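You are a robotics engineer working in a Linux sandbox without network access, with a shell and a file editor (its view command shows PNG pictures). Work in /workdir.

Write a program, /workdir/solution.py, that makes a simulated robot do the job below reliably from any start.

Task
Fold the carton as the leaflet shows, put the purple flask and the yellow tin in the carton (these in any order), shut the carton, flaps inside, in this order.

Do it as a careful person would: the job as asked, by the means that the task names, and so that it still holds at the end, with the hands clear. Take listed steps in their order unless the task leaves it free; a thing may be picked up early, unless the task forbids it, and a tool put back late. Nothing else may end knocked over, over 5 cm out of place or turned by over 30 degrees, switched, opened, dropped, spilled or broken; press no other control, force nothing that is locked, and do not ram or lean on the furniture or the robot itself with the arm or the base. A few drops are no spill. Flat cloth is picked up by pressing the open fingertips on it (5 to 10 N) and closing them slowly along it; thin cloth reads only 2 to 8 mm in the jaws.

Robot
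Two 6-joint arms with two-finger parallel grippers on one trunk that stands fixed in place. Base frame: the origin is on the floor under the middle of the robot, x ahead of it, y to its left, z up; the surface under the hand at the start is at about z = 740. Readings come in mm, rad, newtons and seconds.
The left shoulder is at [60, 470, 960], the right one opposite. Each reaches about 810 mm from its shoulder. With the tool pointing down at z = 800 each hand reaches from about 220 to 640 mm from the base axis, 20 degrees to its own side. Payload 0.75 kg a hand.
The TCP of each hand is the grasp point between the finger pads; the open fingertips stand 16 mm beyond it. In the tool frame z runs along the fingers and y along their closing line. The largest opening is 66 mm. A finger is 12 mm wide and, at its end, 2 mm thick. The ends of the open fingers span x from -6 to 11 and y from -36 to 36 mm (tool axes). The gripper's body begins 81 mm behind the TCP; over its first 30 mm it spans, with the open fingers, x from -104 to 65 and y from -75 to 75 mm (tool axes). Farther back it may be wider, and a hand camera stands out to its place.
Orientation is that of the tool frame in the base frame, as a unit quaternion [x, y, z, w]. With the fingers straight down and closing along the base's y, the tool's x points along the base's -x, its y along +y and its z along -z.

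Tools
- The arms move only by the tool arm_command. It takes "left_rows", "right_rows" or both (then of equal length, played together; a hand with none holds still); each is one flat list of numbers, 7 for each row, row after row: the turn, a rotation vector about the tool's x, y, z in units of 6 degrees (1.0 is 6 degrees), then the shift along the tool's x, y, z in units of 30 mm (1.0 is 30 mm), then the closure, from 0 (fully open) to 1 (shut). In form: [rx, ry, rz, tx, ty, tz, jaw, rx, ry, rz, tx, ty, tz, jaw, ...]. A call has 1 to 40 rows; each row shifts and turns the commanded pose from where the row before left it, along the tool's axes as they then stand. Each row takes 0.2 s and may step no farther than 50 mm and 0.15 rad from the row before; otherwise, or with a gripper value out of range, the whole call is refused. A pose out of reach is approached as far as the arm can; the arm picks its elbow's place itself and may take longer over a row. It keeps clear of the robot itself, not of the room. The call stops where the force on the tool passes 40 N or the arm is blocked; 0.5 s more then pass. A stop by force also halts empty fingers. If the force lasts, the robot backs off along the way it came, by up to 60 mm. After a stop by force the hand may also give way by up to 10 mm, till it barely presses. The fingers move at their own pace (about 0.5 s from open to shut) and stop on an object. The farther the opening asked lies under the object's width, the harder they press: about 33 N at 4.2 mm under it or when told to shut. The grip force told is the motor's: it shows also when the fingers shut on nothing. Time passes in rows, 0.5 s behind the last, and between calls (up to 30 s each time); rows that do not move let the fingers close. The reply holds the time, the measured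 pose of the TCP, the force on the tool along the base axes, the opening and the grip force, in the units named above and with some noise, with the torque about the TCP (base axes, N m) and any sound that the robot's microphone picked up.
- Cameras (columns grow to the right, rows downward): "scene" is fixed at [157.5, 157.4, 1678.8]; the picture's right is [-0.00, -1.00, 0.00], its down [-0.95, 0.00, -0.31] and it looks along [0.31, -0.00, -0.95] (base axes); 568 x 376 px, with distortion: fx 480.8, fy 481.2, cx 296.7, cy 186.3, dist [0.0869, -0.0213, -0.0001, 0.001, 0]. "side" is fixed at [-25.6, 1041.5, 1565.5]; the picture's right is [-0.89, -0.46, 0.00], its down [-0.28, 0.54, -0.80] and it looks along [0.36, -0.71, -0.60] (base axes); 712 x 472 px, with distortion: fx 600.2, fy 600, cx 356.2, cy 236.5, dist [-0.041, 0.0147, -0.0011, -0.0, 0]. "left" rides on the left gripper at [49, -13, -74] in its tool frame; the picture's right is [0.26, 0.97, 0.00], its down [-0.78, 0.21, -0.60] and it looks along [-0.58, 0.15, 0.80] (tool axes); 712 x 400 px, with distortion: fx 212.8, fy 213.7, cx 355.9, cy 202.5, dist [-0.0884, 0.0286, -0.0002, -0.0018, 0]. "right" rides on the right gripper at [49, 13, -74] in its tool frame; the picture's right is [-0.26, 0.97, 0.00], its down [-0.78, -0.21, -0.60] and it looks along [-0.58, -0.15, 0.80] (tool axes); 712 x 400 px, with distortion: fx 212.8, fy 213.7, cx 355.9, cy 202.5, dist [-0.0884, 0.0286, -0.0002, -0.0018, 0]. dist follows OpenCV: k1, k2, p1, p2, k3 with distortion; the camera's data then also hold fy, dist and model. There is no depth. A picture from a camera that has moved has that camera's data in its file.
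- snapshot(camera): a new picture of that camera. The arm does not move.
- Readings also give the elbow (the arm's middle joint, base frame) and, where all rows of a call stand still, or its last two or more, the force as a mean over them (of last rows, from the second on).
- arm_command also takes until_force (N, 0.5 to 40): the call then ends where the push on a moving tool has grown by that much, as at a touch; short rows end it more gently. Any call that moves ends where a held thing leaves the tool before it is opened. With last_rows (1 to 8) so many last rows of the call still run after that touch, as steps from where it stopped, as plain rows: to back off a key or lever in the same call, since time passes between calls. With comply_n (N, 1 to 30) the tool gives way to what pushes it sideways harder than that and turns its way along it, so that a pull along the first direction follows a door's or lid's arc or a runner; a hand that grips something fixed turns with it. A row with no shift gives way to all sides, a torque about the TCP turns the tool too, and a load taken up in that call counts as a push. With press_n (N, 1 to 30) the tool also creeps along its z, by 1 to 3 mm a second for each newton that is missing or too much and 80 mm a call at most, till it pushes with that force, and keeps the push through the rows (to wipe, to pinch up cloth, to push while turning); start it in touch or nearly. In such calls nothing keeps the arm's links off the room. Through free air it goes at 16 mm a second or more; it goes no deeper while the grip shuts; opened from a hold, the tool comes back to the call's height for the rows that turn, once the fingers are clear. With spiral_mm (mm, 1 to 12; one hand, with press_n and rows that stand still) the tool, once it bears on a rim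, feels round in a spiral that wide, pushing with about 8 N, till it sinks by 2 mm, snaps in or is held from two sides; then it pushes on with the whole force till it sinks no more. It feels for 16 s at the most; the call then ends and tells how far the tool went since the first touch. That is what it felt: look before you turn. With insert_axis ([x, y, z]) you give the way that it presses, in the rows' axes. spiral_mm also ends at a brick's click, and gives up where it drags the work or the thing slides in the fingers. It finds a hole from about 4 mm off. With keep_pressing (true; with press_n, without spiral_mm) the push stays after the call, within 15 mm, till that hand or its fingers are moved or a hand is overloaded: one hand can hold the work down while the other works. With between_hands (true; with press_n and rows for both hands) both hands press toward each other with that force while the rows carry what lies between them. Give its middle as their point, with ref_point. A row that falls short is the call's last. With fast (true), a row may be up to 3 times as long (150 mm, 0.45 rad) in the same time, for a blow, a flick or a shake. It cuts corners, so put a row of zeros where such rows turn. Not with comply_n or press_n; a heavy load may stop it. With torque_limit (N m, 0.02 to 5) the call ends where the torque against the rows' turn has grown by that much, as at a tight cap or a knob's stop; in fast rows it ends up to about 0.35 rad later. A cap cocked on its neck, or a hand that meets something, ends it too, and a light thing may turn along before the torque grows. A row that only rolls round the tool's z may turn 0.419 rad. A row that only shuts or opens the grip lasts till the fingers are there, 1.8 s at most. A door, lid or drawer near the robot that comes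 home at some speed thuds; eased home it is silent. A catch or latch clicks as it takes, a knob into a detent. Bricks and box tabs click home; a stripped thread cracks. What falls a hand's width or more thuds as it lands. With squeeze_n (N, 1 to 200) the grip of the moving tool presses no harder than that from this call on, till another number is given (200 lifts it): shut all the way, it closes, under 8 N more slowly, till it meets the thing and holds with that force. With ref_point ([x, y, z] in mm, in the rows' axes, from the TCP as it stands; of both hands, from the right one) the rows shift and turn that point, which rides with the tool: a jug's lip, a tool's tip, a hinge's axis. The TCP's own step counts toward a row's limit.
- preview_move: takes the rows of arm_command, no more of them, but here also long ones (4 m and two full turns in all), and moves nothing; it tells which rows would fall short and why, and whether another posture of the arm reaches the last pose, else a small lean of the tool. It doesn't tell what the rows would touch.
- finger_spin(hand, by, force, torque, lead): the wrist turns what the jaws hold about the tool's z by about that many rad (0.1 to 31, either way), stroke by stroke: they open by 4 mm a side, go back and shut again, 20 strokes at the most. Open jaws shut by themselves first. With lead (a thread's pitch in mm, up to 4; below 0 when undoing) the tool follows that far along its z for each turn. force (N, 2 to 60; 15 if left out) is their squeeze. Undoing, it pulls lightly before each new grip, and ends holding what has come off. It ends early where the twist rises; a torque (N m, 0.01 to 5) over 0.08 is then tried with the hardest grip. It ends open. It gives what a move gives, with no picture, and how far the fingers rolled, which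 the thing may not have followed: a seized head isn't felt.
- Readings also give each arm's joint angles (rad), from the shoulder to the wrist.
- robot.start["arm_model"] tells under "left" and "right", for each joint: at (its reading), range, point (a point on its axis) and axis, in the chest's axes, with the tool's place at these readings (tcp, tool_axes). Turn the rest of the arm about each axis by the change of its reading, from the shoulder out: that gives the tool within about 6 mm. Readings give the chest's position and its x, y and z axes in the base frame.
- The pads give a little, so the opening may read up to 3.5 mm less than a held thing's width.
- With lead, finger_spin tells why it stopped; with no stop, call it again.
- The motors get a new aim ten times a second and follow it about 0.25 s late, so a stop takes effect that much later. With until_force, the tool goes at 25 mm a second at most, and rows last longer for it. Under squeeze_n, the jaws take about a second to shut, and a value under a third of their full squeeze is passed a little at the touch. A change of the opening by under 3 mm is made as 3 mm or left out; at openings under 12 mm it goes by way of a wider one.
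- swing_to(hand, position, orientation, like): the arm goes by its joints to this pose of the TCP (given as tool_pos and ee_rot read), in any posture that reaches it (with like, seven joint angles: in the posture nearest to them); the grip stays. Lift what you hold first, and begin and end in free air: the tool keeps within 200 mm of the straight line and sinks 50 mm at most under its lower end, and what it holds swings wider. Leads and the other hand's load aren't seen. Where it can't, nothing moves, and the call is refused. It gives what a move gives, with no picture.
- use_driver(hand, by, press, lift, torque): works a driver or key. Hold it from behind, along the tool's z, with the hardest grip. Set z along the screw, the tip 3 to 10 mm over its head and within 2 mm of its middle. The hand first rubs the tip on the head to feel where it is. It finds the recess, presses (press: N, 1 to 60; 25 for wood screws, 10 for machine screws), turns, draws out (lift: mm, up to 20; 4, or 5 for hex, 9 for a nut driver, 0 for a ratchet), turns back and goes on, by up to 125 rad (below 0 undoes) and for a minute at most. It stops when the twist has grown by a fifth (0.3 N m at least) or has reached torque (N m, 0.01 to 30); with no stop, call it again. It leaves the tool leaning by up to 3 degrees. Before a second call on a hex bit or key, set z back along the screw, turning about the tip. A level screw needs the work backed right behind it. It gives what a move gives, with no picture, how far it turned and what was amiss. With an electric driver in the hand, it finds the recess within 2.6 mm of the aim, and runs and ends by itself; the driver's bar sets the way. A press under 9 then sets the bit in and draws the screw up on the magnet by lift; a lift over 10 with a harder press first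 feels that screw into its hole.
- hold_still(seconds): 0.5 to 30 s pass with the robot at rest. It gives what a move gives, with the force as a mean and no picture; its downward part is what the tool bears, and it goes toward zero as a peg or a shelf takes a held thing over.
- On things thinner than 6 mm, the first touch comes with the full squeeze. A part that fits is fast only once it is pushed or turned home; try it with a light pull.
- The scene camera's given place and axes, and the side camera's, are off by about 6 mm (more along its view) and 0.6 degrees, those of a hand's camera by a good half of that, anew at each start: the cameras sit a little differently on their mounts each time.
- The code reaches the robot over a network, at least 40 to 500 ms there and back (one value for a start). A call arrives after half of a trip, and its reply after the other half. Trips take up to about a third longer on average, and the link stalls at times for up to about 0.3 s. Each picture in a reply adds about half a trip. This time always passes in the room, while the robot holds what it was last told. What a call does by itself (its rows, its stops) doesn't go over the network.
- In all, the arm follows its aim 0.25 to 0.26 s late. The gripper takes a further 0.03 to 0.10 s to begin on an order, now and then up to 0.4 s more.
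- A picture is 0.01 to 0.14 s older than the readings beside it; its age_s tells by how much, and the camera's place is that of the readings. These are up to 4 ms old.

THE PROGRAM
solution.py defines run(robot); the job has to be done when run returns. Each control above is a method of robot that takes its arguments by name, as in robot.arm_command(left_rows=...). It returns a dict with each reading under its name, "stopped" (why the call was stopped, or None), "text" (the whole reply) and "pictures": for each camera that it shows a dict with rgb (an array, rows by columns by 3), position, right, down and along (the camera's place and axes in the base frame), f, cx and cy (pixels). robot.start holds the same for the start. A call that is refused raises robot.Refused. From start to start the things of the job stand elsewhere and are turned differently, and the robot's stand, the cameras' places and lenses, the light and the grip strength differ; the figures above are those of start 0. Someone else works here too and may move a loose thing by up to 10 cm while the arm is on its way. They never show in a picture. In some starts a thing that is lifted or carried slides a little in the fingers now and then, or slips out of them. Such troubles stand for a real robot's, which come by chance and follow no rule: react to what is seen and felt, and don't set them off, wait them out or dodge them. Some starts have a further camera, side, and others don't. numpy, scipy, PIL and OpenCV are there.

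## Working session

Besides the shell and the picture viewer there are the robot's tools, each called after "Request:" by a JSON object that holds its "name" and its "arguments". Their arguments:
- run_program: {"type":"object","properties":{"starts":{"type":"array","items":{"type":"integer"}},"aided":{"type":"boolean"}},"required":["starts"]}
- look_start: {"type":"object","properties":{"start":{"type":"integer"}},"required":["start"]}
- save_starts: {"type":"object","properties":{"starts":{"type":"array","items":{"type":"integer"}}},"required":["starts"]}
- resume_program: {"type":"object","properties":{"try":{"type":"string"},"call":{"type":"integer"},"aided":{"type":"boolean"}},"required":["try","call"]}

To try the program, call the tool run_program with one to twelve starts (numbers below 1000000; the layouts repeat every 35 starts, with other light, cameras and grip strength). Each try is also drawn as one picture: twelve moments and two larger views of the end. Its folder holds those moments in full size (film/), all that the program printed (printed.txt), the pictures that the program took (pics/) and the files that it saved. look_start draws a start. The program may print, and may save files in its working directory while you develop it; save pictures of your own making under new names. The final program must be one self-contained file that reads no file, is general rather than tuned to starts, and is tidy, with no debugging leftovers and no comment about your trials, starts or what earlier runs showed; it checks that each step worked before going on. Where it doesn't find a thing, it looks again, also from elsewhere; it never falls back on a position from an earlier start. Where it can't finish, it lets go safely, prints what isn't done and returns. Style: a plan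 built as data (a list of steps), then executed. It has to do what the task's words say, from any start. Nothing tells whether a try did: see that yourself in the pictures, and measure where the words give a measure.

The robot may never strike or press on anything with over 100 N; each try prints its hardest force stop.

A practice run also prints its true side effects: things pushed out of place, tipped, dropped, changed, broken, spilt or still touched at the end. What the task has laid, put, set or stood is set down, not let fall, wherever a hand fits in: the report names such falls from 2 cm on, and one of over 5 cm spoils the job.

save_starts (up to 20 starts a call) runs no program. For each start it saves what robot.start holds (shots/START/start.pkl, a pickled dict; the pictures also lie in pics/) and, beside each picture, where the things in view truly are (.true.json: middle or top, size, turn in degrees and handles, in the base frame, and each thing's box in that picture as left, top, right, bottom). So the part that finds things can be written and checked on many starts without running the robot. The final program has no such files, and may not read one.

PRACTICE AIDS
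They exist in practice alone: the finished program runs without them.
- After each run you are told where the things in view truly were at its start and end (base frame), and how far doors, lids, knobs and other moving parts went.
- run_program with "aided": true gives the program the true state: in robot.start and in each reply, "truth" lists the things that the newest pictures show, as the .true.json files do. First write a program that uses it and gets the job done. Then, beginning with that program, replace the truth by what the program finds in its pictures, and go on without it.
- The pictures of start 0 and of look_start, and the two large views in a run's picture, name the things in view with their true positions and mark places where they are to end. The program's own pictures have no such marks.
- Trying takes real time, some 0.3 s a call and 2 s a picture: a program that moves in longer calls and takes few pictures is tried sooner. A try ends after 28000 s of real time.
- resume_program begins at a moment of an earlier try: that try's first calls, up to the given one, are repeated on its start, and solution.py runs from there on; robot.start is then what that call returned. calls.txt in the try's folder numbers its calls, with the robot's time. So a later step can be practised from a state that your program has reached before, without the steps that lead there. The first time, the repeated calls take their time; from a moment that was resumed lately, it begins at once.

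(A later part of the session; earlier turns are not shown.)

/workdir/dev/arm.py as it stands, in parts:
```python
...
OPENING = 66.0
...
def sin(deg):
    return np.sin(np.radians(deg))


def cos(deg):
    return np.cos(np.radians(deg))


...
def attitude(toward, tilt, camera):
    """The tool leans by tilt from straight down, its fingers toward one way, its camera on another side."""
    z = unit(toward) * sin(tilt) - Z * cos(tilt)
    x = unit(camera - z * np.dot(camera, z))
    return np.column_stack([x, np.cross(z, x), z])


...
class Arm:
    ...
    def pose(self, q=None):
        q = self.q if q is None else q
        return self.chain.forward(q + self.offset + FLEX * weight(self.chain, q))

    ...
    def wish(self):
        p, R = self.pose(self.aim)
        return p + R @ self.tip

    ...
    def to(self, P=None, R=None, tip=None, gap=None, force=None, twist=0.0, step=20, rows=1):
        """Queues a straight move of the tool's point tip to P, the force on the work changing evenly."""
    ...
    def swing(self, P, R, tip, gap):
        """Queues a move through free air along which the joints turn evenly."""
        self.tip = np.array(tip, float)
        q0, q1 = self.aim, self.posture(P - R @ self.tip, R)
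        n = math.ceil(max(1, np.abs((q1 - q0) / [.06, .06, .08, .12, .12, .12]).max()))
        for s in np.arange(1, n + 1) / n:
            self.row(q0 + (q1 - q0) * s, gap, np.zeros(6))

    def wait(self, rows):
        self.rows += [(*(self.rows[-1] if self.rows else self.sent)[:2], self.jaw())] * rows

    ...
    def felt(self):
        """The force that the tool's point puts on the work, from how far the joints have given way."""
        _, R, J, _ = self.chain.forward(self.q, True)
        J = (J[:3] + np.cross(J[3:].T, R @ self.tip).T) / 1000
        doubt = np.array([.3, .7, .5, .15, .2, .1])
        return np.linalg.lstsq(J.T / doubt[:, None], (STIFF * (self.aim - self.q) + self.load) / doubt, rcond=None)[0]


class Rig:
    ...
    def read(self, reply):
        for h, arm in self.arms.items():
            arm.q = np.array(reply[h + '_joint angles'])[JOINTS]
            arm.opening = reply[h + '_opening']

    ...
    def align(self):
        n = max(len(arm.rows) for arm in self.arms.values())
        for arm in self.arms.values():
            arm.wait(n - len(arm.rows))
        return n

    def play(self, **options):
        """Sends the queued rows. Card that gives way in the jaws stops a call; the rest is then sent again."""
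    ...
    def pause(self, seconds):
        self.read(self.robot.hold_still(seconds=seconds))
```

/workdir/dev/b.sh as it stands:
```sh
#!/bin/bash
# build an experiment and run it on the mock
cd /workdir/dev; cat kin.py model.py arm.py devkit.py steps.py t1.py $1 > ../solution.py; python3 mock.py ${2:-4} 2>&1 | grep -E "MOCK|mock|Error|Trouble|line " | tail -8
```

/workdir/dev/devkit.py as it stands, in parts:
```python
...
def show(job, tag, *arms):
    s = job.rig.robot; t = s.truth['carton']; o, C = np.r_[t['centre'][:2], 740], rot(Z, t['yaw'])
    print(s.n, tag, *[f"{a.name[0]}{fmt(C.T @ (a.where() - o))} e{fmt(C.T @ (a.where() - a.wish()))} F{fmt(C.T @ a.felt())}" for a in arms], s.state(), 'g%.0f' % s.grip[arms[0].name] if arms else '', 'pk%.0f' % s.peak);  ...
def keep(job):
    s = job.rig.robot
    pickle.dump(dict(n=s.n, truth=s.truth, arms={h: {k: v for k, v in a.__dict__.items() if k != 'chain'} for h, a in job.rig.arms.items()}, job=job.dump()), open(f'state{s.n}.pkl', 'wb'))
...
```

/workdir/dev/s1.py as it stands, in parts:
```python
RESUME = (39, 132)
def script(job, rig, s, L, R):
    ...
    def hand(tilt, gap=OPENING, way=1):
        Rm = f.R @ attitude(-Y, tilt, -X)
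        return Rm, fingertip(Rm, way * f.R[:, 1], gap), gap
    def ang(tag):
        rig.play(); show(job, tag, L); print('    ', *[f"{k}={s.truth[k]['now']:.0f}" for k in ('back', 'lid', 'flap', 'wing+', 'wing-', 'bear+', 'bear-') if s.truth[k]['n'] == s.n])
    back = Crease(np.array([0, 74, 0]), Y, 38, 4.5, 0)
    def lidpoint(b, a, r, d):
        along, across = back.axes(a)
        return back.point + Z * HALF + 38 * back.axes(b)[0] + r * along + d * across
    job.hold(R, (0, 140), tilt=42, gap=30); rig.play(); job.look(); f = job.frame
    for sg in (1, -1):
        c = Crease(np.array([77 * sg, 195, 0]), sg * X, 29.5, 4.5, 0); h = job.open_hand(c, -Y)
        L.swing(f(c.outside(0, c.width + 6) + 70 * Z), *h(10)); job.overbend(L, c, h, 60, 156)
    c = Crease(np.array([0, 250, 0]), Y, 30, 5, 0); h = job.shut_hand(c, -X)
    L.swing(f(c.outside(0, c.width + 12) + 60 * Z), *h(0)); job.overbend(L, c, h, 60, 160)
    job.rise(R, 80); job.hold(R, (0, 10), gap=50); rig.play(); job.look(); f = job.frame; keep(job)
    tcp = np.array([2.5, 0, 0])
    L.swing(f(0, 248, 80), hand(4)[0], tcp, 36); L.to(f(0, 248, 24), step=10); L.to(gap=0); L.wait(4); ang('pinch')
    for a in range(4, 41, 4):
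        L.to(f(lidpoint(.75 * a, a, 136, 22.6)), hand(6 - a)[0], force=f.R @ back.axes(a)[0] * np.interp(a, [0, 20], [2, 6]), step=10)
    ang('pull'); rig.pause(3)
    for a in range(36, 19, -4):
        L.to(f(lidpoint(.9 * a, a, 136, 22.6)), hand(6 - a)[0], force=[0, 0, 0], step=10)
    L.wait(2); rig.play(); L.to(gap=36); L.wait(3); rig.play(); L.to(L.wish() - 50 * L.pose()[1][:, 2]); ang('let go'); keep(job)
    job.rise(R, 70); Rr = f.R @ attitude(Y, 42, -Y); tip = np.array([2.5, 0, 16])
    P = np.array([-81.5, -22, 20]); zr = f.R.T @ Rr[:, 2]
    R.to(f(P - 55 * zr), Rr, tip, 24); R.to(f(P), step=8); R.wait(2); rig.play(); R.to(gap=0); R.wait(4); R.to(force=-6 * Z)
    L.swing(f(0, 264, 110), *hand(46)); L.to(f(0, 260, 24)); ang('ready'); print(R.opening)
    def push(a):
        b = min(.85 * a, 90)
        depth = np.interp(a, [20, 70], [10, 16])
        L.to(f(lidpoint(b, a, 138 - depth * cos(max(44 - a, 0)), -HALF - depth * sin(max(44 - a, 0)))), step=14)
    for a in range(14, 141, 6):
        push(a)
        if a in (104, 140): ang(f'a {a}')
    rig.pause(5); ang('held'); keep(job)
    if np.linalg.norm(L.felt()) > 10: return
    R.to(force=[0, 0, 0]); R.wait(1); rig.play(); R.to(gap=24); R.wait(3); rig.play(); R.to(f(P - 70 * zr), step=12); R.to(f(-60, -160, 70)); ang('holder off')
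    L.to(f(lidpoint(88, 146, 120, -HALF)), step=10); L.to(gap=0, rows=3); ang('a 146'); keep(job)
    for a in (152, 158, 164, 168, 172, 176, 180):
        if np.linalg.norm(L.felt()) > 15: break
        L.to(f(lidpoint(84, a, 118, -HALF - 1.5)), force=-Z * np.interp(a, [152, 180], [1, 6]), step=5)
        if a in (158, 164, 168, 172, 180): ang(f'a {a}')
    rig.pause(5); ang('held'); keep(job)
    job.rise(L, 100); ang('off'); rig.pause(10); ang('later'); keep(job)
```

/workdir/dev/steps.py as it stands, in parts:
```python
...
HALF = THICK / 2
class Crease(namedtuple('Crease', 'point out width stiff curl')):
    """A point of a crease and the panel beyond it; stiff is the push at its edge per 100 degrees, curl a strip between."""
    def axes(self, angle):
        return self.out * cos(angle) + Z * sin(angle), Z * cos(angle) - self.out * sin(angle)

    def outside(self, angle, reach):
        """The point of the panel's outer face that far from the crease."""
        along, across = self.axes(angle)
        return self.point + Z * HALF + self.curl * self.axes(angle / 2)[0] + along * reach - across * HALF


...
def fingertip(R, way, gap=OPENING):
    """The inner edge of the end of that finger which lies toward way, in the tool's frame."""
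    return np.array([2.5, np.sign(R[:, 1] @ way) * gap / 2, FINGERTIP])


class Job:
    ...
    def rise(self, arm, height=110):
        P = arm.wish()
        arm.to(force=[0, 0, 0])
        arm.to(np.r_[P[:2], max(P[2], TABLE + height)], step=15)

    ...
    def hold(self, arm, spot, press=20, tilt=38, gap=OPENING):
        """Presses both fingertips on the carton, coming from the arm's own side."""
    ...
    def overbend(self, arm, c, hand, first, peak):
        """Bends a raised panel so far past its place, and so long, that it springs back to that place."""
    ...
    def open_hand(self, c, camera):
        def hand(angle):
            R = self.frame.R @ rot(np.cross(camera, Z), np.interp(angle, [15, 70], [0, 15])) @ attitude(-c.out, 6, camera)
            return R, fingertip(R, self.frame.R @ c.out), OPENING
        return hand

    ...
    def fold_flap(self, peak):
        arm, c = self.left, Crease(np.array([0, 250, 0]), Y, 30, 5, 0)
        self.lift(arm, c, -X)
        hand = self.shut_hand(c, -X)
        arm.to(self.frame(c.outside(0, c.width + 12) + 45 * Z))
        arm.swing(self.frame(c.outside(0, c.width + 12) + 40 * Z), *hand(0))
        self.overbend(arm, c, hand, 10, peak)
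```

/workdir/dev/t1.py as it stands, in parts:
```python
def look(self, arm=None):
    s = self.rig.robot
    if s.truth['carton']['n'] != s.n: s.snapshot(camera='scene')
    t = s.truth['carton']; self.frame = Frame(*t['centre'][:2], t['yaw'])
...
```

Request:
{"name": "resume_program", "arguments": {"try": "039_start4", "call": 132, "aided": true}}

```text
start 4: the program ran to its end; ended at 605 s after 33 calls; force stops 0; side effects: none; picture: runs/048_start4/film.png
truly, at the start (base frame, mm): carton middle [344.0, -38.0, 741.0], turned 6.0 degrees; purple flask middle [524.0, 21.0, 753.0], turned 123.0 degrees; carton inside top [344.0, -36.0, 743.0], turned 6.0 degrees; yellow tin middle [525.0, -186.0, 753.0], turned -146.0 degrees; carton lid middle [324.0, 142.0, 741.0], turned to 0.0 degrees (shut 90.0, open 0.0); carton back wall middle [334.0, 55.0, 741.0], turned to -0.0 degrees (shut 90.0, open 0.0); carton right lid wing middle [414.0, 155.0, 741.0], turned to 0.0 degrees (shut 90.0, open 0.0); carton left lid wing middle [233.0, 135.0, 741.0], turned to 0.0 degrees (shut 90.0, open 0.0); carton right back ear middle [434.0, 65.0, 741.0], turned to 0.0 degrees (shut 90.0, open 0.0); carton lid flap middle [314.0, 225.0, 741.0], turned to 0.0 degrees (shut 90.0, open 0.0); carton inner wall middle [360.0, -175.0, 741.0], turned to 0.0 degrees (shut 90.0, open 0.0); carton left back ear middle [234.0, 43.0, 741.0], turned to 0.0 degrees (shut 90.0, open 0.0); carton wall top middle [357.0, -153.0, 741.0], turned to 0.0 degrees (shut 90.0, open 0.0); carton front wall middle [355.0, -130.0, 741.0], turned to -0.0 degrees (shut 90.0, open 0.0); carton left front ear middle [255.0, -143.0, 741.0], turned to 0.0 degrees (shut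 90.0, open 0.0); battery cell middle [350.0, -372.0, 752.0], turned -90.0 degrees
truly, at the end (base frame, mm): carton middle [366.0, -56.0, 741.0], turned 3.0 degrees; purple flask middle [524.0, 21.0, 753.0], turned 123.0 degrees; carton inside top [366.0, -54.0, 743.0], turned 3.0 degrees; yellow tin middle [525.0, -186.0, 753.0], turned -146.0 degrees; carton wall top middle [371.0, -127.0, 780.0], turned to 84.8 degrees (shut 90.0, open 0.0); carton inner wall middle [370.0, -123.0, 761.0], turned to 94.1 degrees (shut 90.0, open 0.0); carton front wall middle [371.0, -130.0, 761.0], turned to 89.2 degrees (shut 90.0, open 0.0); carton left side middle [285.0, -61.0, 761.0], turned to 91.0 degrees (shut 90.0, open 0.0); carton right side middle [448.0, -51.0, 761.0], turned to 88.5 degrees (shut 90.0, open 0.0); carton left back ear middle [302.0, 13.0, 760.0], turned to 84.7 degrees (shut 90.0, open 0.0); carton right back ear middle [422.0, 20.0, 761.0], turned to 84.1 degrees (shut 90.0, open 0.0); carton back wall middle [361.0, 37.0, 744.0], turned to 8.3 degrees (shut 90.0, open 0.0); battery cell middle [350.0, -372.0, 752.0], turned -90.0 degrees; large gear middle [225.0, -365.0, 752.0], turned 90.0 degrees; parts board middle [405.0, -400.0, 743.0], turned -90.0 degrees; battery cell middle [460.0, -372.0, 752.0], turned -90.0 degrees
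truly, parts that move: carton lid turns from 90 (shut) to 0 (open) degrees: 0 at the start, -1.5 to 10.3 on the way, -1.5 at the end; carton back wall turns from 90 (shut) to 0 (open) degrees: -0 at the start, -0.2 to 29.2 on the way, 8.3 at the end; carton right lid wing turns from 90 (shut) to 0 (open) degrees: 0 at the start, 0 to 172 on the way, 101 at the end; carton left lid wing turns from 90 (shut) to 0 (open) degrees: 0 at the start, 0 to 160.9 on the way, 95.1 at the end; carton right back ear turns from 90 (shut) to 0 (open) degrees: 0 at the start, 0 to 84.2 on the way, 84.1 at the end; carton lid flap turns from 90 (shut) to 0 (open) degrees: 0 at the start, 0 to 169.4 on the way, 100.2 at the end; carton inner wall turns from 90 (shut) to 0 (open) degrees: 0 at the start, 0 to 94.2 on the way, 94.1 at the end; carton left back ear turns from 90 (shut) to 0 (open) degrees: 0 at the start, 0 to 85.6 on the way, 84.7 at the end
3 -0.1 0.1) F(-0.9 0.4 0.2) C365,-54,742 y5 t0 wing+=101 g0 pk21
139 peak l(-55.1 195.2 11.3) e(2.4 -0.7 0.2) F(0.9 1.3 -4.6) r(0.5 140.2 3.1) e(-0.6 -0.7 0.3) F(-1.0 3.6 -21.9) C364,-54,742 y5 t0 wing-=159 g0 pk24
140 held l(-55.3 197.0 9.8) e(2.2 0.0 -1.3) F(0.7 1.4 -3.0) C364,-55,742 y5 t0 wing-=161 g1 pk24
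141 done l(-85.6 196.6 68.9) e(-0.8 -0.3 -1.1) F(-0.3 1.9 3.5) C364,-55,742 y5 t0 wing-=95 g0 pk20
143 peak l(0.0 232.2 8.5) e(-1.2 -0.4 -1.4) F(-0.9 1.3 -3.8) r(0.6 141.2 3.0) e(-0.5 -0.7 0.2) F(1.6 6.0 -20.5) C364,-55,742 y5 t0 flap=164 g0 pk13
144 held l(-3.6 231.1 7.7) e(-0.7 -1.6 -2.1) F(-2.5 4.6 0.3) C364,-55,742 y4 t0 flap=169 g0 pk12
145 done l(-1.6 260.5 68.7) e(1.8 0.5 -1.3) F(-1.5 1.2 1.7) C364,-55,742 y4 t0 flap=100 g0 pk21
147 pinch l(0.7 248.0 25.2) e(0.7 -0.0 1.2) F(0.0 -0.7 -1.9) C364,-55,741 y4 t0 flap=87 g33 pk25
     back=0 lid=-0 flap=87 wing+=101 wing-=95 bear+=84 bear-=85
148 pull l(-0.3 196.7 127.3) e(-0.3 0.2 2.1) F(0.7 4.1 2.2) C364,-55,741 y4 t0 back=29 lid=10 flap=84 g33 pk23
     back=29 lid=10 flap=84 wing+=101 wing-=95 bear+=84 bear-=86
152 let go l(-0.2 218.9 131.5) e(-0.2 -0.4 2.0) F(0.1 0.3 -1.2) C364,-56,741 y4 t0 back=9 g0 pk22
     back=9 lid=-1 flap=84 wing+=101 wing-=95 bear+=84 bear-=85
154 ready l(-1.6 261.1 25.6) e(0.3 -0.0 1.6) F(1.7 -3.0 -2.2) C366,-56,743 y4 t1  g0 pk11
     back=9 lid=-1 flap=84 wing+=101 wing-=95 bear+=84 bear-=85
1.7
155 a 104 l(-3.3 47.9 160.8) e(-1.5 -1.1 2.7) F(0.9 -1.0 -1.2) C366,-57,743 y4 t1 flap=100 g0 pk13
     back=8 lid=-2 flap=100 wing+=101 wing-=95 bear+=84 bear-=85
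156 a 140 l(-1.3 -17.1 123.6) e(-0.4 -0.6 4.7) F(1.7 -3.9 -3.4) C365,-57,743 y4 t1  g0 pk16
     back=8 lid=-2 wing+=101 wing-=95 bear+=84 bear-=85
157 held l(-1.0 -19.1 124.5) e(-0.2 -2.6 5.6) F(0.8 -1.2 -2.7) C365,-57,743 y4 t1  g0 pk10
     back=8 lid=-2 wing+=101 wing-=95 bear+=84 bear-=85
160 holder off l(-1.7 -20.2 123.6) e(-0.1 -2.7 4.7) F(0.5 -0.5 -2.2) C366,-56,741 y3 t0  g0 pk12
     back=8 bear+=84 bear-=85
161 a 146 l(-2.3 -23.1 109.3) e(-0.7 -0.8 1.7) F(0.3 -0.5 0.5) C366,-56,741 y3 t0  g26 pk19
     back=8 lid=-2 bear+=84 bear-=85
163 held l(-1.1 -25.4 100.7) e(0.4 -1.6 3.6) F(-1.1 3.0 -0.8) C366,-56,741 y3 t0  g26 pk15
     back=8 lid=-2 bear+=84 bear-=85
164 off l(-4.1 -25.7 101.9) e(-2.6 -2.0 1.9) F(1.0 0.4 -0.8) C366,-56,741 y3 t0  g26 pk8
     back=8 lid=-2 bear+=84 bear-=85
165 later l(-2.9 -27.5 107.1) e(-1.4 -3.7 7.1) F(1.4 -0.6 -3.4) C366,-56,741 y3 t0  g26 pk9
     back=8 bear+=84 bear-=85
```

```bash
cd /workdir; head -22 runs/048_start4/printed.txt
```

```text
136 peak l(56.0 197.8 8.9) e(-2.7 1.8 -2.2) F(-1.8 -0.7 -5.4) r(0.4 141.3 3.0) e(0.3 0.3 0.2) F(3.4 0.8 -19.6) C365,-54,742 y5 t0 wing+=168 g1 pk25
137 held l(54.8 198.0 7.4) e(-3.9 2.0 -3.8) F(-2.5 0.7 -2.5) C365,-54,742 y5 t0 wing+=172 g1 pk18
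138 done l(87.3 195.9 70.1) e(1.3 -0.1 0.1) F(-0.9 0.4 0.2) C365,-54,742 y5 t0 wing+=101 g0 pk21
139 peak l(-55.1 195.2 11.3) e(2.4 -0.7 0.2) F(0.9 1.3 -4.6) r(0.5 140.2 3.1) e(-0.6 -0.7 0.3) F(-1.0 3.6 -21.9) C364,-54,742 y5 t0 wing-=159 g0 pk24
140 held l(-55.3 197.0 9.8) e(2.2 0.0 -1.3) F(0.7 1.4 -3.0) C364,-55,742 y5 t0 wing-=161 g1 pk24
141 done l(-85.6 196.6 68.9) e(-0.8 -0.3 -1.1) F(-0.3 1.9 3.5) C364,-55,742 y5 t0 wing-=95 g0 pk20
143 peak l(0.0 232.2 8.5) e(-1.2 -0.4 -1.4) F(-0.9 1.3 -3.8) r(0.6 141.2 3.0) e(-0.5 -0.7 0.2) F(1.6 6.0 -20.5) C364,-55,742 y5 t0 flap=164 g0 pk13
144 held l(-3.6 231.1 7.7) e(-0.7 -1.6 -2.1) F(-2.5 4.6 0.3) C364,-55,742 y4 t0 flap=169 g0 pk12
145 done l(-1.6 260.5 68.7) e(1.8 0.5 -1.3) F(-1.5 1.2 1.7) C364,-55,742 y4 t0 flap=100 g0 pk21
147 pinch l(0.7 248.0 25.2) e(0.7 -0.0 1.2) F(0.0 -0.7 -1.9) C364,-55,741 y4 t0 flap=87 g33 pk25
     back=0 lid=-0 flap=87 wing+=101 wing-=95 bear+=84 bear-=85
148 pull l(-0.3 196.7 127.3) e(-0.3 0.2 2.1) F(0.7 4.1 2.2) C364,-55,741 y4 t0 back=29 lid=10 flap=84 g33 pk23
     back=29 lid=10 flap=84 wing+=101 wing-=95 bear+=84 bear-=86
152 let go l(-0.2 218.9 131.5) e(-0.2 -0.4 2.0) F(0.1 0.3 -1.2) C364,-56,741 y4 t0 back=9 g0 pk22
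     back=9 lid=-1 flap=84 wing+=101 wing-=95 bear+=84 bear-=85
154 ready l(-1.6 261.1 25.6) e(0.3 -0.0 1.6) F(1.7 -3.0 -2.2) C366,-56,743 y4 t1  g0 pk11
     back=9 lid=-1 flap=84 wing+=101 wing-=95 bear+=84 bear-=85
1.7
155 a 104 l(-3.3 47.9 160.8) e(-1.5 -1.1 2.7) F(0.9 -1.0 -1.2) C366,-57,743 y4 t1 flap=100 g0 pk13
     back=8 lid=-2 flap=100 wing+=101 wing-=95 bear+=84 bear-=85
156 a 140 l(-1.3 -17.1 123.6) e(-0.4 -0.6 4.7) F(1.7 -3.9 -3.4) C365,-57,743 y4 t1  g0 pk16
     back=8 lid=-2 wing+=101 wing-=95 bear+=84 bear-=85
```

```bash
cd /workdir; python3 - <<'E'
s=open('dev/s1.py').read()
s=s.replace("RESUME = (39, 132)","RESUME = (48, 152)")
a=s.index("    job.hold(R, (0, 140)"); b=s.index("    job.rise(R, 70); Rr")
s=s[:a]+s[b:]
s=s.replace("L.swing(f(0, 264, 110), *hand(46)); L.to(f(0, 260, 24))","L.to(f(0, 275, 130)); L.swing(f(0, 280, 80), *hand(46, 0)); L.to(f(0, 266, 6))")
a=s.index("        depth = np.interp(a, [20, 70]"); b=s.index("    rig.pause(5); ang('held'); keep")
s=s[:a]+'''        depth = 18
        L.to(f(lidpoint(b, a, 138 - depth * cos(max(67 - a, 0)), -HALF - 2 - depth * sin(max(67 - a, 0)))), step=14)
    for a in range(8, 141, 6):
        push(a)
        if a in (26, 62, 104, 140): ang(f'a {a}')
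'''+s[b:]
s=s.replace("L.to(gap=0, rows=3); ","")
open('dev/s1.py','w').write(s)
E
dev/b.sh s1.py
```

```text
mock time 52.400000000000006
```

Request:
{"name": "resume_program", "arguments": {"try": "048_start4", "call": 152, "aided": true}}

```text
start 4: the program ran to its end; ended at 607 s after 16 calls; force stops 0; side effects: kit box lid is still touched; picture: runs/049_start4/film.png
truly, at the start (base frame, mm): carton middle [344.0, -38.0, 741.0], turned 6.0 degrees; purple flask middle [524.0, 21.0, 753.0], turned 123.0 degrees; carton inside top [344.0, -36.0, 743.0], turned 6.0 degrees; yellow tin middle [525.0, -186.0, 753.0], turned -146.0 degrees; carton lid middle [324.0, 142.0, 741.0], turned to 0.0 degrees (shut 90.0, open 0.0); carton back wall middle [334.0, 55.0, 741.0], turned to -0.0 degrees (shut 90.0, open 0.0); carton right lid wing middle [414.0, 155.0, 741.0], turned to 0.0 degrees (shut 90.0, open 0.0); carton left lid wing middle [233.0, 135.0, 741.0], turned to 0.0 degrees (shut 90.0, open 0.0); carton right back ear middle [434.0, 65.0, 741.0], turned to 0.0 degrees (shut 90.0, open 0.0); carton lid flap middle [314.0, 225.0, 741.0], turned to 0.0 degrees (shut 90.0, open 0.0); carton inner wall middle [360.0, -175.0, 741.0], turned to 0.0 degrees (shut 90.0, open 0.0); carton left back ear middle [234.0, 43.0, 741.0], turned to 0.0 degrees (shut 90.0, open 0.0); carton wall top middle [357.0, -153.0, 741.0], turned to 0.0 degrees (shut 90.0, open 0.0); carton front wall middle [355.0, -130.0, 741.0], turned to -0.0 degrees (shut 90.0, open 0.0); carton left front ear middle [255.0, -143.0, 741.0], turned to 0.0 degrees (shut 90.0, open 0.0); battery cell middle [350.0, -372.0, 752.0], turned -90.0 degrees
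truly, at the end (base frame, mm): carton middle [366.0, -75.0, 741.0], turned 3.0 degrees; purple flask middle [524.0, 21.0, 753.0], turned 123.0 degrees; carton inside top [365.0, -73.0, 743.0], turned 3.0 degrees; yellow tin middle [525.0, -186.0, 753.0], turned -146.0 degrees; carton lid middle [364.0, -54.0, 824.0], turned to 49.2 degrees (shut 90.0, open 0.0); carton lid flap middle [368.0, -117.0, 858.0], turned to 84.5 degrees (shut 90.0, open 0.0); carton right lid wing middle [439.0, -60.0, 815.0], turned to 100.9 degrees (shut 90.0, open 0.0); carton left lid wing middle [289.0, -69.0, 815.0], turned to 95.0 degrees (shut 90.0, open 0.0); carton wall top middle [370.0, -146.0, 780.0], turned to 84.9 degrees (shut 90.0, open 0.0); carton front wall middle [370.0, -149.0, 761.0], turned to 89.2 degrees (shut 90.0, open 0.0); carton inner wall middle [370.0, -142.0, 761.0], turned to 94.0 degrees (shut 90.0, open 0.0); carton back wall middle [361.0, -1.0, 761.0], turned to 90.5 degrees (shut 90.0, open 0.0); carton right side middle [447.0, -70.0, 761.0], turned to 88.5 degrees (shut 90.0, open 0.0); carton left side middle [284.0, -80.0, 761.0], turned to 90.2 degrees (shut 90.0, open 0.0); carton right back ear middle [421.0, 0.0, 761.0], turned to 89.8 degrees (shut 90.0, open 0.0); carton left back ear middle [302.0, -8.0, 760.0], turned to 89.8 degrees (shut 90.0, open 0.0)
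truly, parts that move: carton lid turns from 90 (shut) to 0 (open) degrees: 0 at the start, -0.9 to 56.2 on the way, 49.2 at the end; carton back wall turns from 90 (shut) to 0 (open) degrees: -0 at the start, -0.2 to 90.7 on the way, 90.5 at the end; carton right lid wing turns from 90 (shut) to 0 (open) degrees: 0 at the start, 0 to 172 on the way, 100.9 at the end; carton left lid wing turns from 90 (shut) to 0 (open) degrees: 0 at the start, 0 to 160.9 on the way, 95 at the end; carton right back ear turns from 90 (shut) to 0 (open) degrees: 0 at the start, 0 to 90.1 on the way, 89.8 at the end; carton lid flap turns from 90 (shut) to 0 (open) degrees: 0 at the start, 0 to 169.4 on the way, 84.5 at the end; carton inner wall turns from 90 (shut) to 0 (open) degrees: 0 at the start, 0 to 94.2 on the way, 94 at the end; carton left back ear turns from 90 (shut) to 0 (open) degrees: 0 at the start, 0 to 90.1 on the way, 89.8 at the end
155 ready l(-3.4 267.2 6.1) e(-1.4 1.0 0.1) F(0.1 -0.7 0.2) C366,-56,743 y4 t1  g26 pk10
     back=9 lid=-1 flap=84 wing+=101 wing-=95 bear+=84 bear-=85
1.7
156 a 26 l(-6.4 231.0 55.3) e(-0.5 1.2 -1.2) F(-1.0 0.7 2.3) C366,-58,742 y3 t0 back=19 lid=5 g26 pk12
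     back=19 lid=5 flap=84 wing+=101 wing-=95 bear+=84 bear-=85
157 a 62 l(-4.3 160.9 135.9) e(0.3 0.0 0.6) F(-0.4 0.4 0.2) C366,-59,742 y3 t0 side-=90 bear-=86 back=48 lid=13 g26 pk10
     back=48 lid=13 flap=84 wing+=101 wing-=95 bear+=85 bear-=86
158 a 104 l(-2.2 52.1 159.2) e(0.5 -0.4 2.6) F(1.3 -3.4 -1.7) C366,-59,742 y3 t0 bear+=89 bear-=89 back=89 lid=11 g25 pk14
     back=89 lid=11 flap=84 wing+=101 wing-=95 bear+=89 bear-=89
159 a 140 l(-2.0 -14.0 123.8) e(-0.5 -1.3 4.7) F(1.5 -2.9 -2.9) C366,-59,741 y3 t0 lid=45 g26 pk16
     back=91 lid=45 flap=84 wing+=101 wing-=95 bear+=90 bear-=90
160 held l(-1.0 -15.7 124.2) e(-0.5 -3.0 5.0) F(0.7 0.0 -1.9) C365,-59,741 y3 t0  g26 pk11
     back=91 lid=46 flap=84 wing+=101 wing-=95 bear+=90 bear-=90
163 holder off l(-0.9 -13.8 123.3) e(-0.4 -3.1 4.2) F(0.3 0.8 -1.3) C365,-61,741 y3 t0  g26 pk12
     back=91 lid=46 flap=84 wing+=101 wing-=95 bear+=90 bear-=90
164 a 146 l(-0.5 -21.0 113.2) e(-0.1 -1.6 5.5) F(1.1 -2.0 -2.7) C365,-60,741 y3 t0 lid=51 g26 pk15
     back=91 lid=51 flap=84 wing+=101 wing-=95 bear+=90 bear-=90
166 held l(-1.6 -22.7 102.7) e(-0.3 -3.0 5.5) F(0.0 1.5 -2.7) C366,-61,741 y3 t0 lid=56 g26 pk12
     back=91 lid=56 flap=84 wing+=101 wing-=95 bear+=90 bear-=90
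167 off l(-1.2 -19.4 103.4) e(-1.0 -1.6 3.4) F(1.0 -1.4 -1.4) C365,-63,741 y3 t0 lid=55 g26 pk9
     back=91 lid=55 flap=84 wing+=101 wing-=95 bear+=90 bear-=90
168 later l(-0.9 -9.6 109.9) e(-0.3 -3.8 9.9) F(1.7 -2.2 -5.0) C366,-75,741 y3 t0 lid=49 g26 pk8
     back=90 lid=49 flap=84 wing+=101 wing-=95 bear+=90 bear-=90
```

```bash
cd /workdir; head -14 runs/049_start4/printed.txt
```

```text
155 ready l(-3.4 267.2 6.1) e(-1.4 1.0 0.1) F(0.1 -0.7 0.2) C366,-56,743 y4 t1  g26 pk10
     back=9 lid=-1 flap=84 wing+=101 wing-=95 bear+=84 bear-=85
1.7
156 a 26 l(-6.4 231.0 55.3) e(-0.5 1.2 -1.2) F(-1.0 0.7 2.3) C366,-58,742 y3 t0 back=19 lid=5 g26 pk12
     back=19 lid=5 flap=84 wing+=101 wing-=95 bear+=84 bear-=85
157 a 62 l(-4.3 160.9 135.9) e(0.3 0.0 0.6) F(-0.4 0.4 0.2) C366,-59,742 y3 t0 side-=90 bear-=86 back=48 lid=13 g26 pk10
     back=48 lid=13 flap=84 wing+=101 wing-=95 bear+=85 bear-=86
158 a 104 l(-2.2 52.1 159.2) e(0.5 -0.4 2.6) F(1.3 -3.4 -1.7) C366,-59,742 y3 t0 bear+=89 bear-=89 back=89 lid=11 g25 pk14
     back=89 lid=11 flap=84 wing+=101 wing-=95 bear+=89 bear-=89
159 a 140 l(-2.0 -14.0 123.8) e(-0.5 -1.3 4.7) F(1.5 -2.9 -2.9) C366,-59,741 y3 t0 lid=45 g26 pk16
     back=91 lid=45 flap=84 wing+=101 wing-=95 bear+=90 bear-=90
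160 held l(-1.0 -15.7 124.2) e(-0.5 -3.0 5.0) F(0.7 0.0 -1.9) C365,-59,741 y3 t0  g26 pk11
     back=91 lid=46 flap=84 wing+=101 wing-=95 bear+=90 bear-=90
163 holder off l(-0.9 -13.8 123.3) e(-0.4 -3.1 4.2) F(0.3 0.8 -1.3) C365,-61,741 y3 t0  g26 pk12
```

```bash
cd /workdir; python3 - <<'E'
s=open('dev/s1.py').read()
s=s.replace("RESUME = (48, 152)","RESUME = (49, 164)")
a=s.index("    job.rise(R, 70); Rr")
s=s[:a]+'''    for a in (152, 158, 162):
        L.to(f(lidpoint(90, a, 112, -HALF - 2)), force=-Z * 2, step=5)
    ang('a 162')
    Rr = f.R @ attitude(Y, 45, -X)
    R.swing(f(0, -130, 62), Rr, [2.5, 0, 16], 0); R.to(f(0, -85, 55)); rig.play(); job.look(); f = job.frame
    R.to(f(0, -57, 57), step=4); ang('tuck'); show(job, 'R', R)
    for a in (165, 168, 171):
        L.to(f(lidpoint(90, a, 112, -HALF - 2)), force=-Z * 3, step=3)
    R.to(f(0, -60, 52), rows=3); R.to(f(0, -63, 48), rows=3)
    ang('a 171'); show(job, 'R', R)
    R.to(f(0, -90, 60)); R.to(f(0, -130, 70)); ang('R off')
    for a in (174, 177, 180):
        L.to(f(lidpoint(90, a, 112, -HALF - 2)), force=-Z * np.interp(a, [171, 180], [3, 9]), step=3)
    ang('shut'); rig.pause(5); ang('held'); keep(job)
    job.rise(L, 100); ang('off'); rig.pause(10); ang('later'); keep(job)
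'''
open('dev/s1.py','w').write(s)
E
dev/b.sh s1.py
```

```text
mock time 32.6
```

Request:
{"name": "resume_program", "arguments": {"try": "049_start4", "call": 164, "aided": true}}

```text
start 4: the program ran to its end; ended at 621 s after 10 calls; force stops 0; side effects: kit box lid is still touched; picture: runs/050_start4/film.png
truly, at the start (base frame, mm): carton middle [344.0, -38.0, 741.0], turned 6.0 degrees; purple flask middle [524.0, 21.0, 753.0], turned 123.0 degrees; carton inside top [344.0, -36.0, 743.0], turned 6.0 degrees; yellow tin middle [525.0, -186.0, 753.0], turned -146.0 degrees; carton lid middle [324.0, 142.0, 741.0], turned to 0.0 degrees (shut 90.0, open 0.0); carton back wall middle [334.0, 55.0, 741.0], turned to -0.0 degrees (shut 90.0, open 0.0); carton right lid wing middle [414.0, 155.0, 741.0], turned to 0.0 degrees (shut 90.0, open 0.0); carton left lid wing middle [233.0, 135.0, 741.0], turned to 0.0 degrees (shut 90.0, open 0.0); carton right back ear middle [434.0, 65.0, 741.0], turned to 0.0 degrees (shut 90.0, open 0.0); carton lid flap middle [314.0, 225.0, 741.0], turned to 0.0 degrees (shut 90.0, open 0.0); carton inner wall middle [360.0, -175.0, 741.0], turned to 0.0 degrees (shut 90.0, open 0.0); carton left back ear middle [234.0, 43.0, 741.0], turned to 0.0 degrees (shut 90.0, open 0.0); carton wall top middle [357.0, -153.0, 741.0], turned to 0.0 degrees (shut 90.0, open 0.0); carton front wall middle [355.0, -130.0, 741.0], turned to -0.0 degrees (shut 90.0, open 0.0); carton left front ear middle [255.0, -143.0, 741.0], turned to 0.0 degrees (shut 90.0, open 0.0); battery cell middle [350.0, -372.0, 752.0], turned -90.0 degrees
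truly, at the end (base frame, mm): carton middle [365.0, -91.0, 741.0], turned 4.0 degrees; purple flask middle [524.0, 21.0, 753.0], turned 123.0 degrees; carton inside top [365.0, -90.0, 743.0], turned 4.0 degrees; yellow tin middle [525.0, -186.0, 753.0], turned -146.0 degrees; carton lid flap middle [367.0, -124.0, 850.0], turned to 100.1 degrees (shut 90.0, open 0.0); carton lid middle [363.0, -63.0, 821.0], turned to 65.0 degrees (shut 90.0, open 0.0); carton wall top middle [370.0, -162.0, 780.0], turned to 84.9 degrees (shut 90.0, open 0.0); carton front wall middle [370.0, -166.0, 761.0], turned to 89.2 degrees (shut 90.0, open 0.0); carton inner wall middle [370.0, -158.0, 761.0], turned to 94.0 degrees (shut 90.0, open 0.0); carton right lid wing middle [438.0, -68.0, 812.0], turned to 100.9 degrees (shut 90.0, open 0.0); carton left lid wing middle [288.0, -80.0, 812.0], turned to 95.0 degrees (shut 90.0, open 0.0); carton back wall middle [359.0, -13.0, 760.0], turned to 77.0 degrees (shut 90.0, open 0.0); carton right side middle [446.0, -85.0, 761.0], turned to 89.3 degrees (shut 90.0, open 0.0); carton left side middle [284.0, -97.0, 761.0], turned to 90.2 degrees (shut 90.0, open 0.0); carton right back ear middle [419.0, -16.0, 761.0], turned to 88.3 degrees (shut 90.0, open 0.0); carton left back ear middle [300.0, -25.0, 760.0], turned to 88.6 degrees (shut 90.0, open 0.0)
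truly, parts that move: carton lid turns from 90 (shut) to 0 (open) degrees: 0 at the start, -0.9 to 92.3 on the way, 65 at the end; carton back wall turns from 90 (shut) to 0 (open) degrees: -0 at the start, -0 to 90.7 on the way, 77 at the end; carton right lid wing turns from 90 (shut) to 0 (open) degrees: 0 at the start, 0 to 101 on the way, 100.9 at the end; carton left lid wing turns from 90 (shut) to 0 (open) degrees: 0 at the start, 0 to 95.1 on the way, 95 at the end; carton right back ear turns from 90 (shut) to 0 (open) degrees: 0 at the start, 0 to 90.1 on the way, 88.3 at the end; carton lid flap turns from 90 (shut) to 0 (open) degrees: 0 at the start, 0 to 116 on the way, 100.1 at the end; carton inner wall turns from 90 (shut) to 0 (open) degrees: 0 at the start, 0 to 94.1 on the way, 94 at the end; carton left back ear turns from 90 (shut) to 0 (open) degrees: 0 at the start, 0 to 90.1 on the way, 88.6 at the end
166 a 162 l(-0.8 -31.7 77.5) e(-0.8 -0.2 0.2) F(-0.3 0.9 -0.8) C365,-60,741 y3 t0 lid=70 g25 pk16
     back=91 lid=70 flap=84 wing+=101 wing-=95 bear+=90 bear-=90
168 tuck l(-1.7 -31.9 77.5) e(-0.8 -1.5 0.2) F(-1.0 3.3 0.2) C366,-61,741 y3 t0 flap=116 g26 pk12
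     back=91 lid=70 flap=116 wing+=101 wing-=95 bear+=90 bear-=90
168 R r(0.2 -56.0 54.5) e(1.1 -0.0 -2.5) F(-2.6 -3.0 4.3) C366,-61,741 y3 t0  g25 pk0
169 a 171 l(-1.0 -36.8 59.5) e(-0.9 0.3 -0.8) F(-1.3 3.3 -0.5) C365,-59,741 y3 t0 lid=80 flap=107 g26 pk16
     back=91 lid=80 flap=107 wing+=101 wing-=95 bear+=90 bear-=90
169 R r(-0.3 -64.3 46.9) e(-0.3 -0.3 -1.1) F(0.1 -0.1 1.5) C365,-59,741 y3 t0  g25 pk0
170 R off l(-1.9 -37.4 58.7) e(-1.9 -0.3 -1.6) F(-1.7 5.3 0.8) C365,-59,741 y3 t0 flap=100 g26 pk14
     back=91 lid=80 flap=100 wing+=101 wing-=95 bear+=90 bear-=90
171 shut l(-1.9 -38.4 36.5) e(-3.8 1.7 -6.3) F(0.1 1.5 -5.1) C363,-58,741 y3 t0 side+=89 lid=92 g25 pk18
     back=91 lid=92 flap=100 wing+=101 wing-=95 bear+=90 bear-=90
172 held l(-1.3 -39.0 36.5) e(-3.2 1.1 -6.3) F(-0.8 3.7 -4.2) C363,-58,741 y3 t0  g26 pk13
     back=91 lid=92 flap=100 wing+=101 wing-=95 bear+=90 bear-=90
173 off l(-1.7 -18.3 103.7) e(-3.5 -1.2 3.7) F(2.2 -2.9 -2.1) C364,-81,741 y4 t0 back=80 lid=67 g26 pk8
     back=80 lid=67 flap=100 wing+=101 wing-=95 bear+=89 bear-=89
174 later l(-0.2 -9.3 109.8) e(-1.7 -2.2 9.8) F(3.2 -6.4 -6.0) C365,-91,741 y4 t0 back=77 lid=65 g26 pk6
     back=77 lid=65 flap=100 wing+=101 wing-=95 bear+=88 bear-=89
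```

```bash
cd /workdir; ls tmp | head -50; python3 - <<'E'
from PIL import Image
import glob
ims=[]
for n in (0,3,7,12):
    for c in ('side','scene'):
        try: im=Image.open(f'/workdir/shots/{n}/pics/000_{c}.png'); print(n,c,im.size)
        except Exception as e: pass
E
```

```text
a.py
cal.pkl
chk.py
fing.pkl
leaf.png
mock
r.py
res.pkl
s.png
scenes0.png
scenes1.png
sides.png
0 side (712, 472)
0 scene (568, 376)
3 side (712, 472)
3 scene (568, 376)
7 side (712, 472)
7 scene (568, 376)
12 side (712, 472)
12 scene (568, 376)
```

View /workdir/tmp/leaf.png

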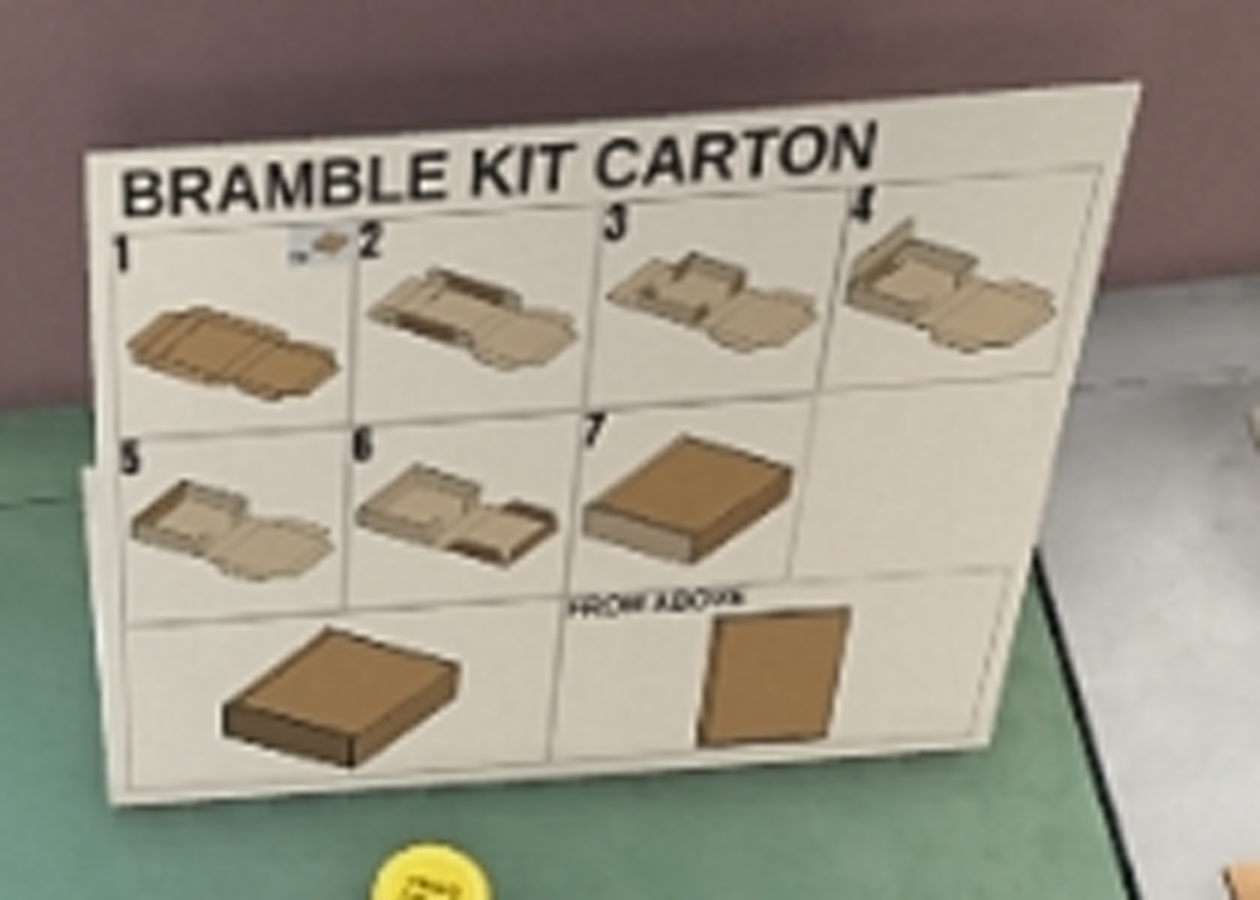

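```bash
cd /workdir; cat > dev/s1.py <<'E'
RESUME = (39, 118)
def script(job, rig, s, L, R):
    f = job.frame
    def hand(tilt, gap=OPENING, way=1):
        Rm = f.R @ attitude(-Y, tilt, -X)
        return Rm, fingertip(Rm, way * f.R[:, 1], gap), gap
    def ang(tag, *arms):
        rig.play(); show(job, tag, *(arms or [L])); print('    ', *[f"{k}={s.truth[k]['now']:.0f}" for k in ('back', 'lid', 'flap', 'wing+', 'wing-', 'bear+', 'bear-') if s.truth[k]['n'] == s.n])
    back = Crease(np.array([0, 74, 0]), Y, 38, 4.5, 0)
    def lidpoint(b, a, r, d):
        along, across = back.axes(a)
        return back.point + Z * HALF + 38 * back.axes(b)[0] + r * along + d * across
    def flappoint(b, a, flap, r, d):
        along, across = back.axes(a + flap)
        return lidpoint(b, a, 138, 0) + r * along + d * across
    for sg in (1, -1):
        c = Crease(np.array([77 * sg, 195, 0]), sg * X, 29.5, 4.5, 0); h = job.open_hand(c, -Y)
        L.swing(f(c.outside(0, c.width + 6) + 70 * Z), *h(10)); job.overbend(L, c, h, 60, 143)
    keep(job)
    job.fold_flap(88)
    job.rise(R, 80); job.hold(R, (0, 0), gap=50); rig.play(); job.look(); f = job.frame; keep(job)
    tcp = np.array([2.5, 0, 0]); fl = 52
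    L.swing(f(flappoint(0, 0, fl, 70, 0)), hand(90 - fl)[0], tcp, 26); L.to(f(flappoint(0, 0, fl, 25, 0)), step=10); L.to(gap=0); L.wait(4); ang('pinch')
    for a in range(4, 61, 4):
        L.to(f(flappoint(.8 * a, a, fl, 25, 0)), hand(90 - fl - a)[0], force=f.R @ back.axes(a)[0] * np.interp(a, [0, 20], [2, 5]), step=10)
    ang('pull'); rig.pause(3)
    for a in range(56, 27, -4):
        L.to(f(flappoint(.95 * a, a, fl, 25, 0)), hand(90 - fl - a)[0], force=[0, 0, 0], step=10)
    L.wait(2); rig.play(); L.to(gap=36); L.wait(3); rig.play(); L.to(L.wish() - 50 * L.pose()[1][:, 2]); ang('let go'); keep(job)
    job.rise(R, 70); Rr = f.R @ attitude(Y, 42, -Y); tip = np.array([2.5, 0, 16])
    P = np.array([-81.5, -22, 20]); zr = f.R.T @ Rr[:, 2]
    R.to(f(P - 55 * zr), Rr, tip, 24); R.to(f(P), step=8); R.wait(2); rig.play(); R.to(gap=0); R.wait(4); R.to(force=-6 * Z)
    L.to(f(0, 295, 150)); L.swing(f(0, 300, 80), *hand(46, 0)); L.to(f(0, 285, 20)); ang('ready')
    def push(a):
        b = min(.85 * a, 90)
        L.to(f(lidpoint(b, a, 138 - 18 * cos(max(67 - a, 0)), -HALF - 2 - 18 * sin(max(67 - a, 0)))), step=14)
    for a in range(14, 147, 6):
        push(a)
    ang('a 146'); rig.pause(4)
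    if np.linalg.norm(L.felt()) > 12 and type(s.robot).__name__ != 'Mock': return
    R.to(force=[0, 0, 0]); R.wait(1); rig.play(); R.to(gap=24); R.wait(3); rig.play(); R.to(f(P - 70 * zr), step=12); R.to(f(-60, -160, 70)); ang('holder off')
    for a in (152, 158, 162):
        L.to(f(lidpoint(90, a, 110, -HALF - 2)), force=-Z * 2, step=5)
    Rr = f.R @ attitude(Y, 45, -X)
    R.swing(f(0, -140, 95), Rr, tip, 0); ang('a 162'); job.look(); f = job.frame; keep(job)
    for fl in (28, 40, 52, 64, 76, 88, 98):
        R.to(f(flappoint(90, 162, fl, 19, -3.4)), step=12 if fl == 28 else 4)
    ang('tuck', R)
    for a in (165, 168, 171):
        L.to(f(lidpoint(90, a, 110, -HALF - 2)), force=-Z * 3, step=3)
        R.to(f(flappoint(90, a, 98, np.interp(a, [162, 171], [19, 12]), -3.4)), step=3); rig.align()
    ang('a 171', L, R)
    R.to(f(0, -90, 60), step=8); R.to(f(0, -130, 70)); ang('R off')
    for a in (174, 177, 180):
        L.to(f(lidpoint(90, a, 110, -HALF - 2)), force=-Z * np.interp(a, [171, 180], [3, 9]), step=3)
    ang('shut'); rig.pause(5); ang('held'); keep(job)
    job.rise(L, 100); ang('off'); rig.pause(10); ang('later'); keep(job)
E
dev/b.sh s1.py
```

```text
mock time 183.39999999999998
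```

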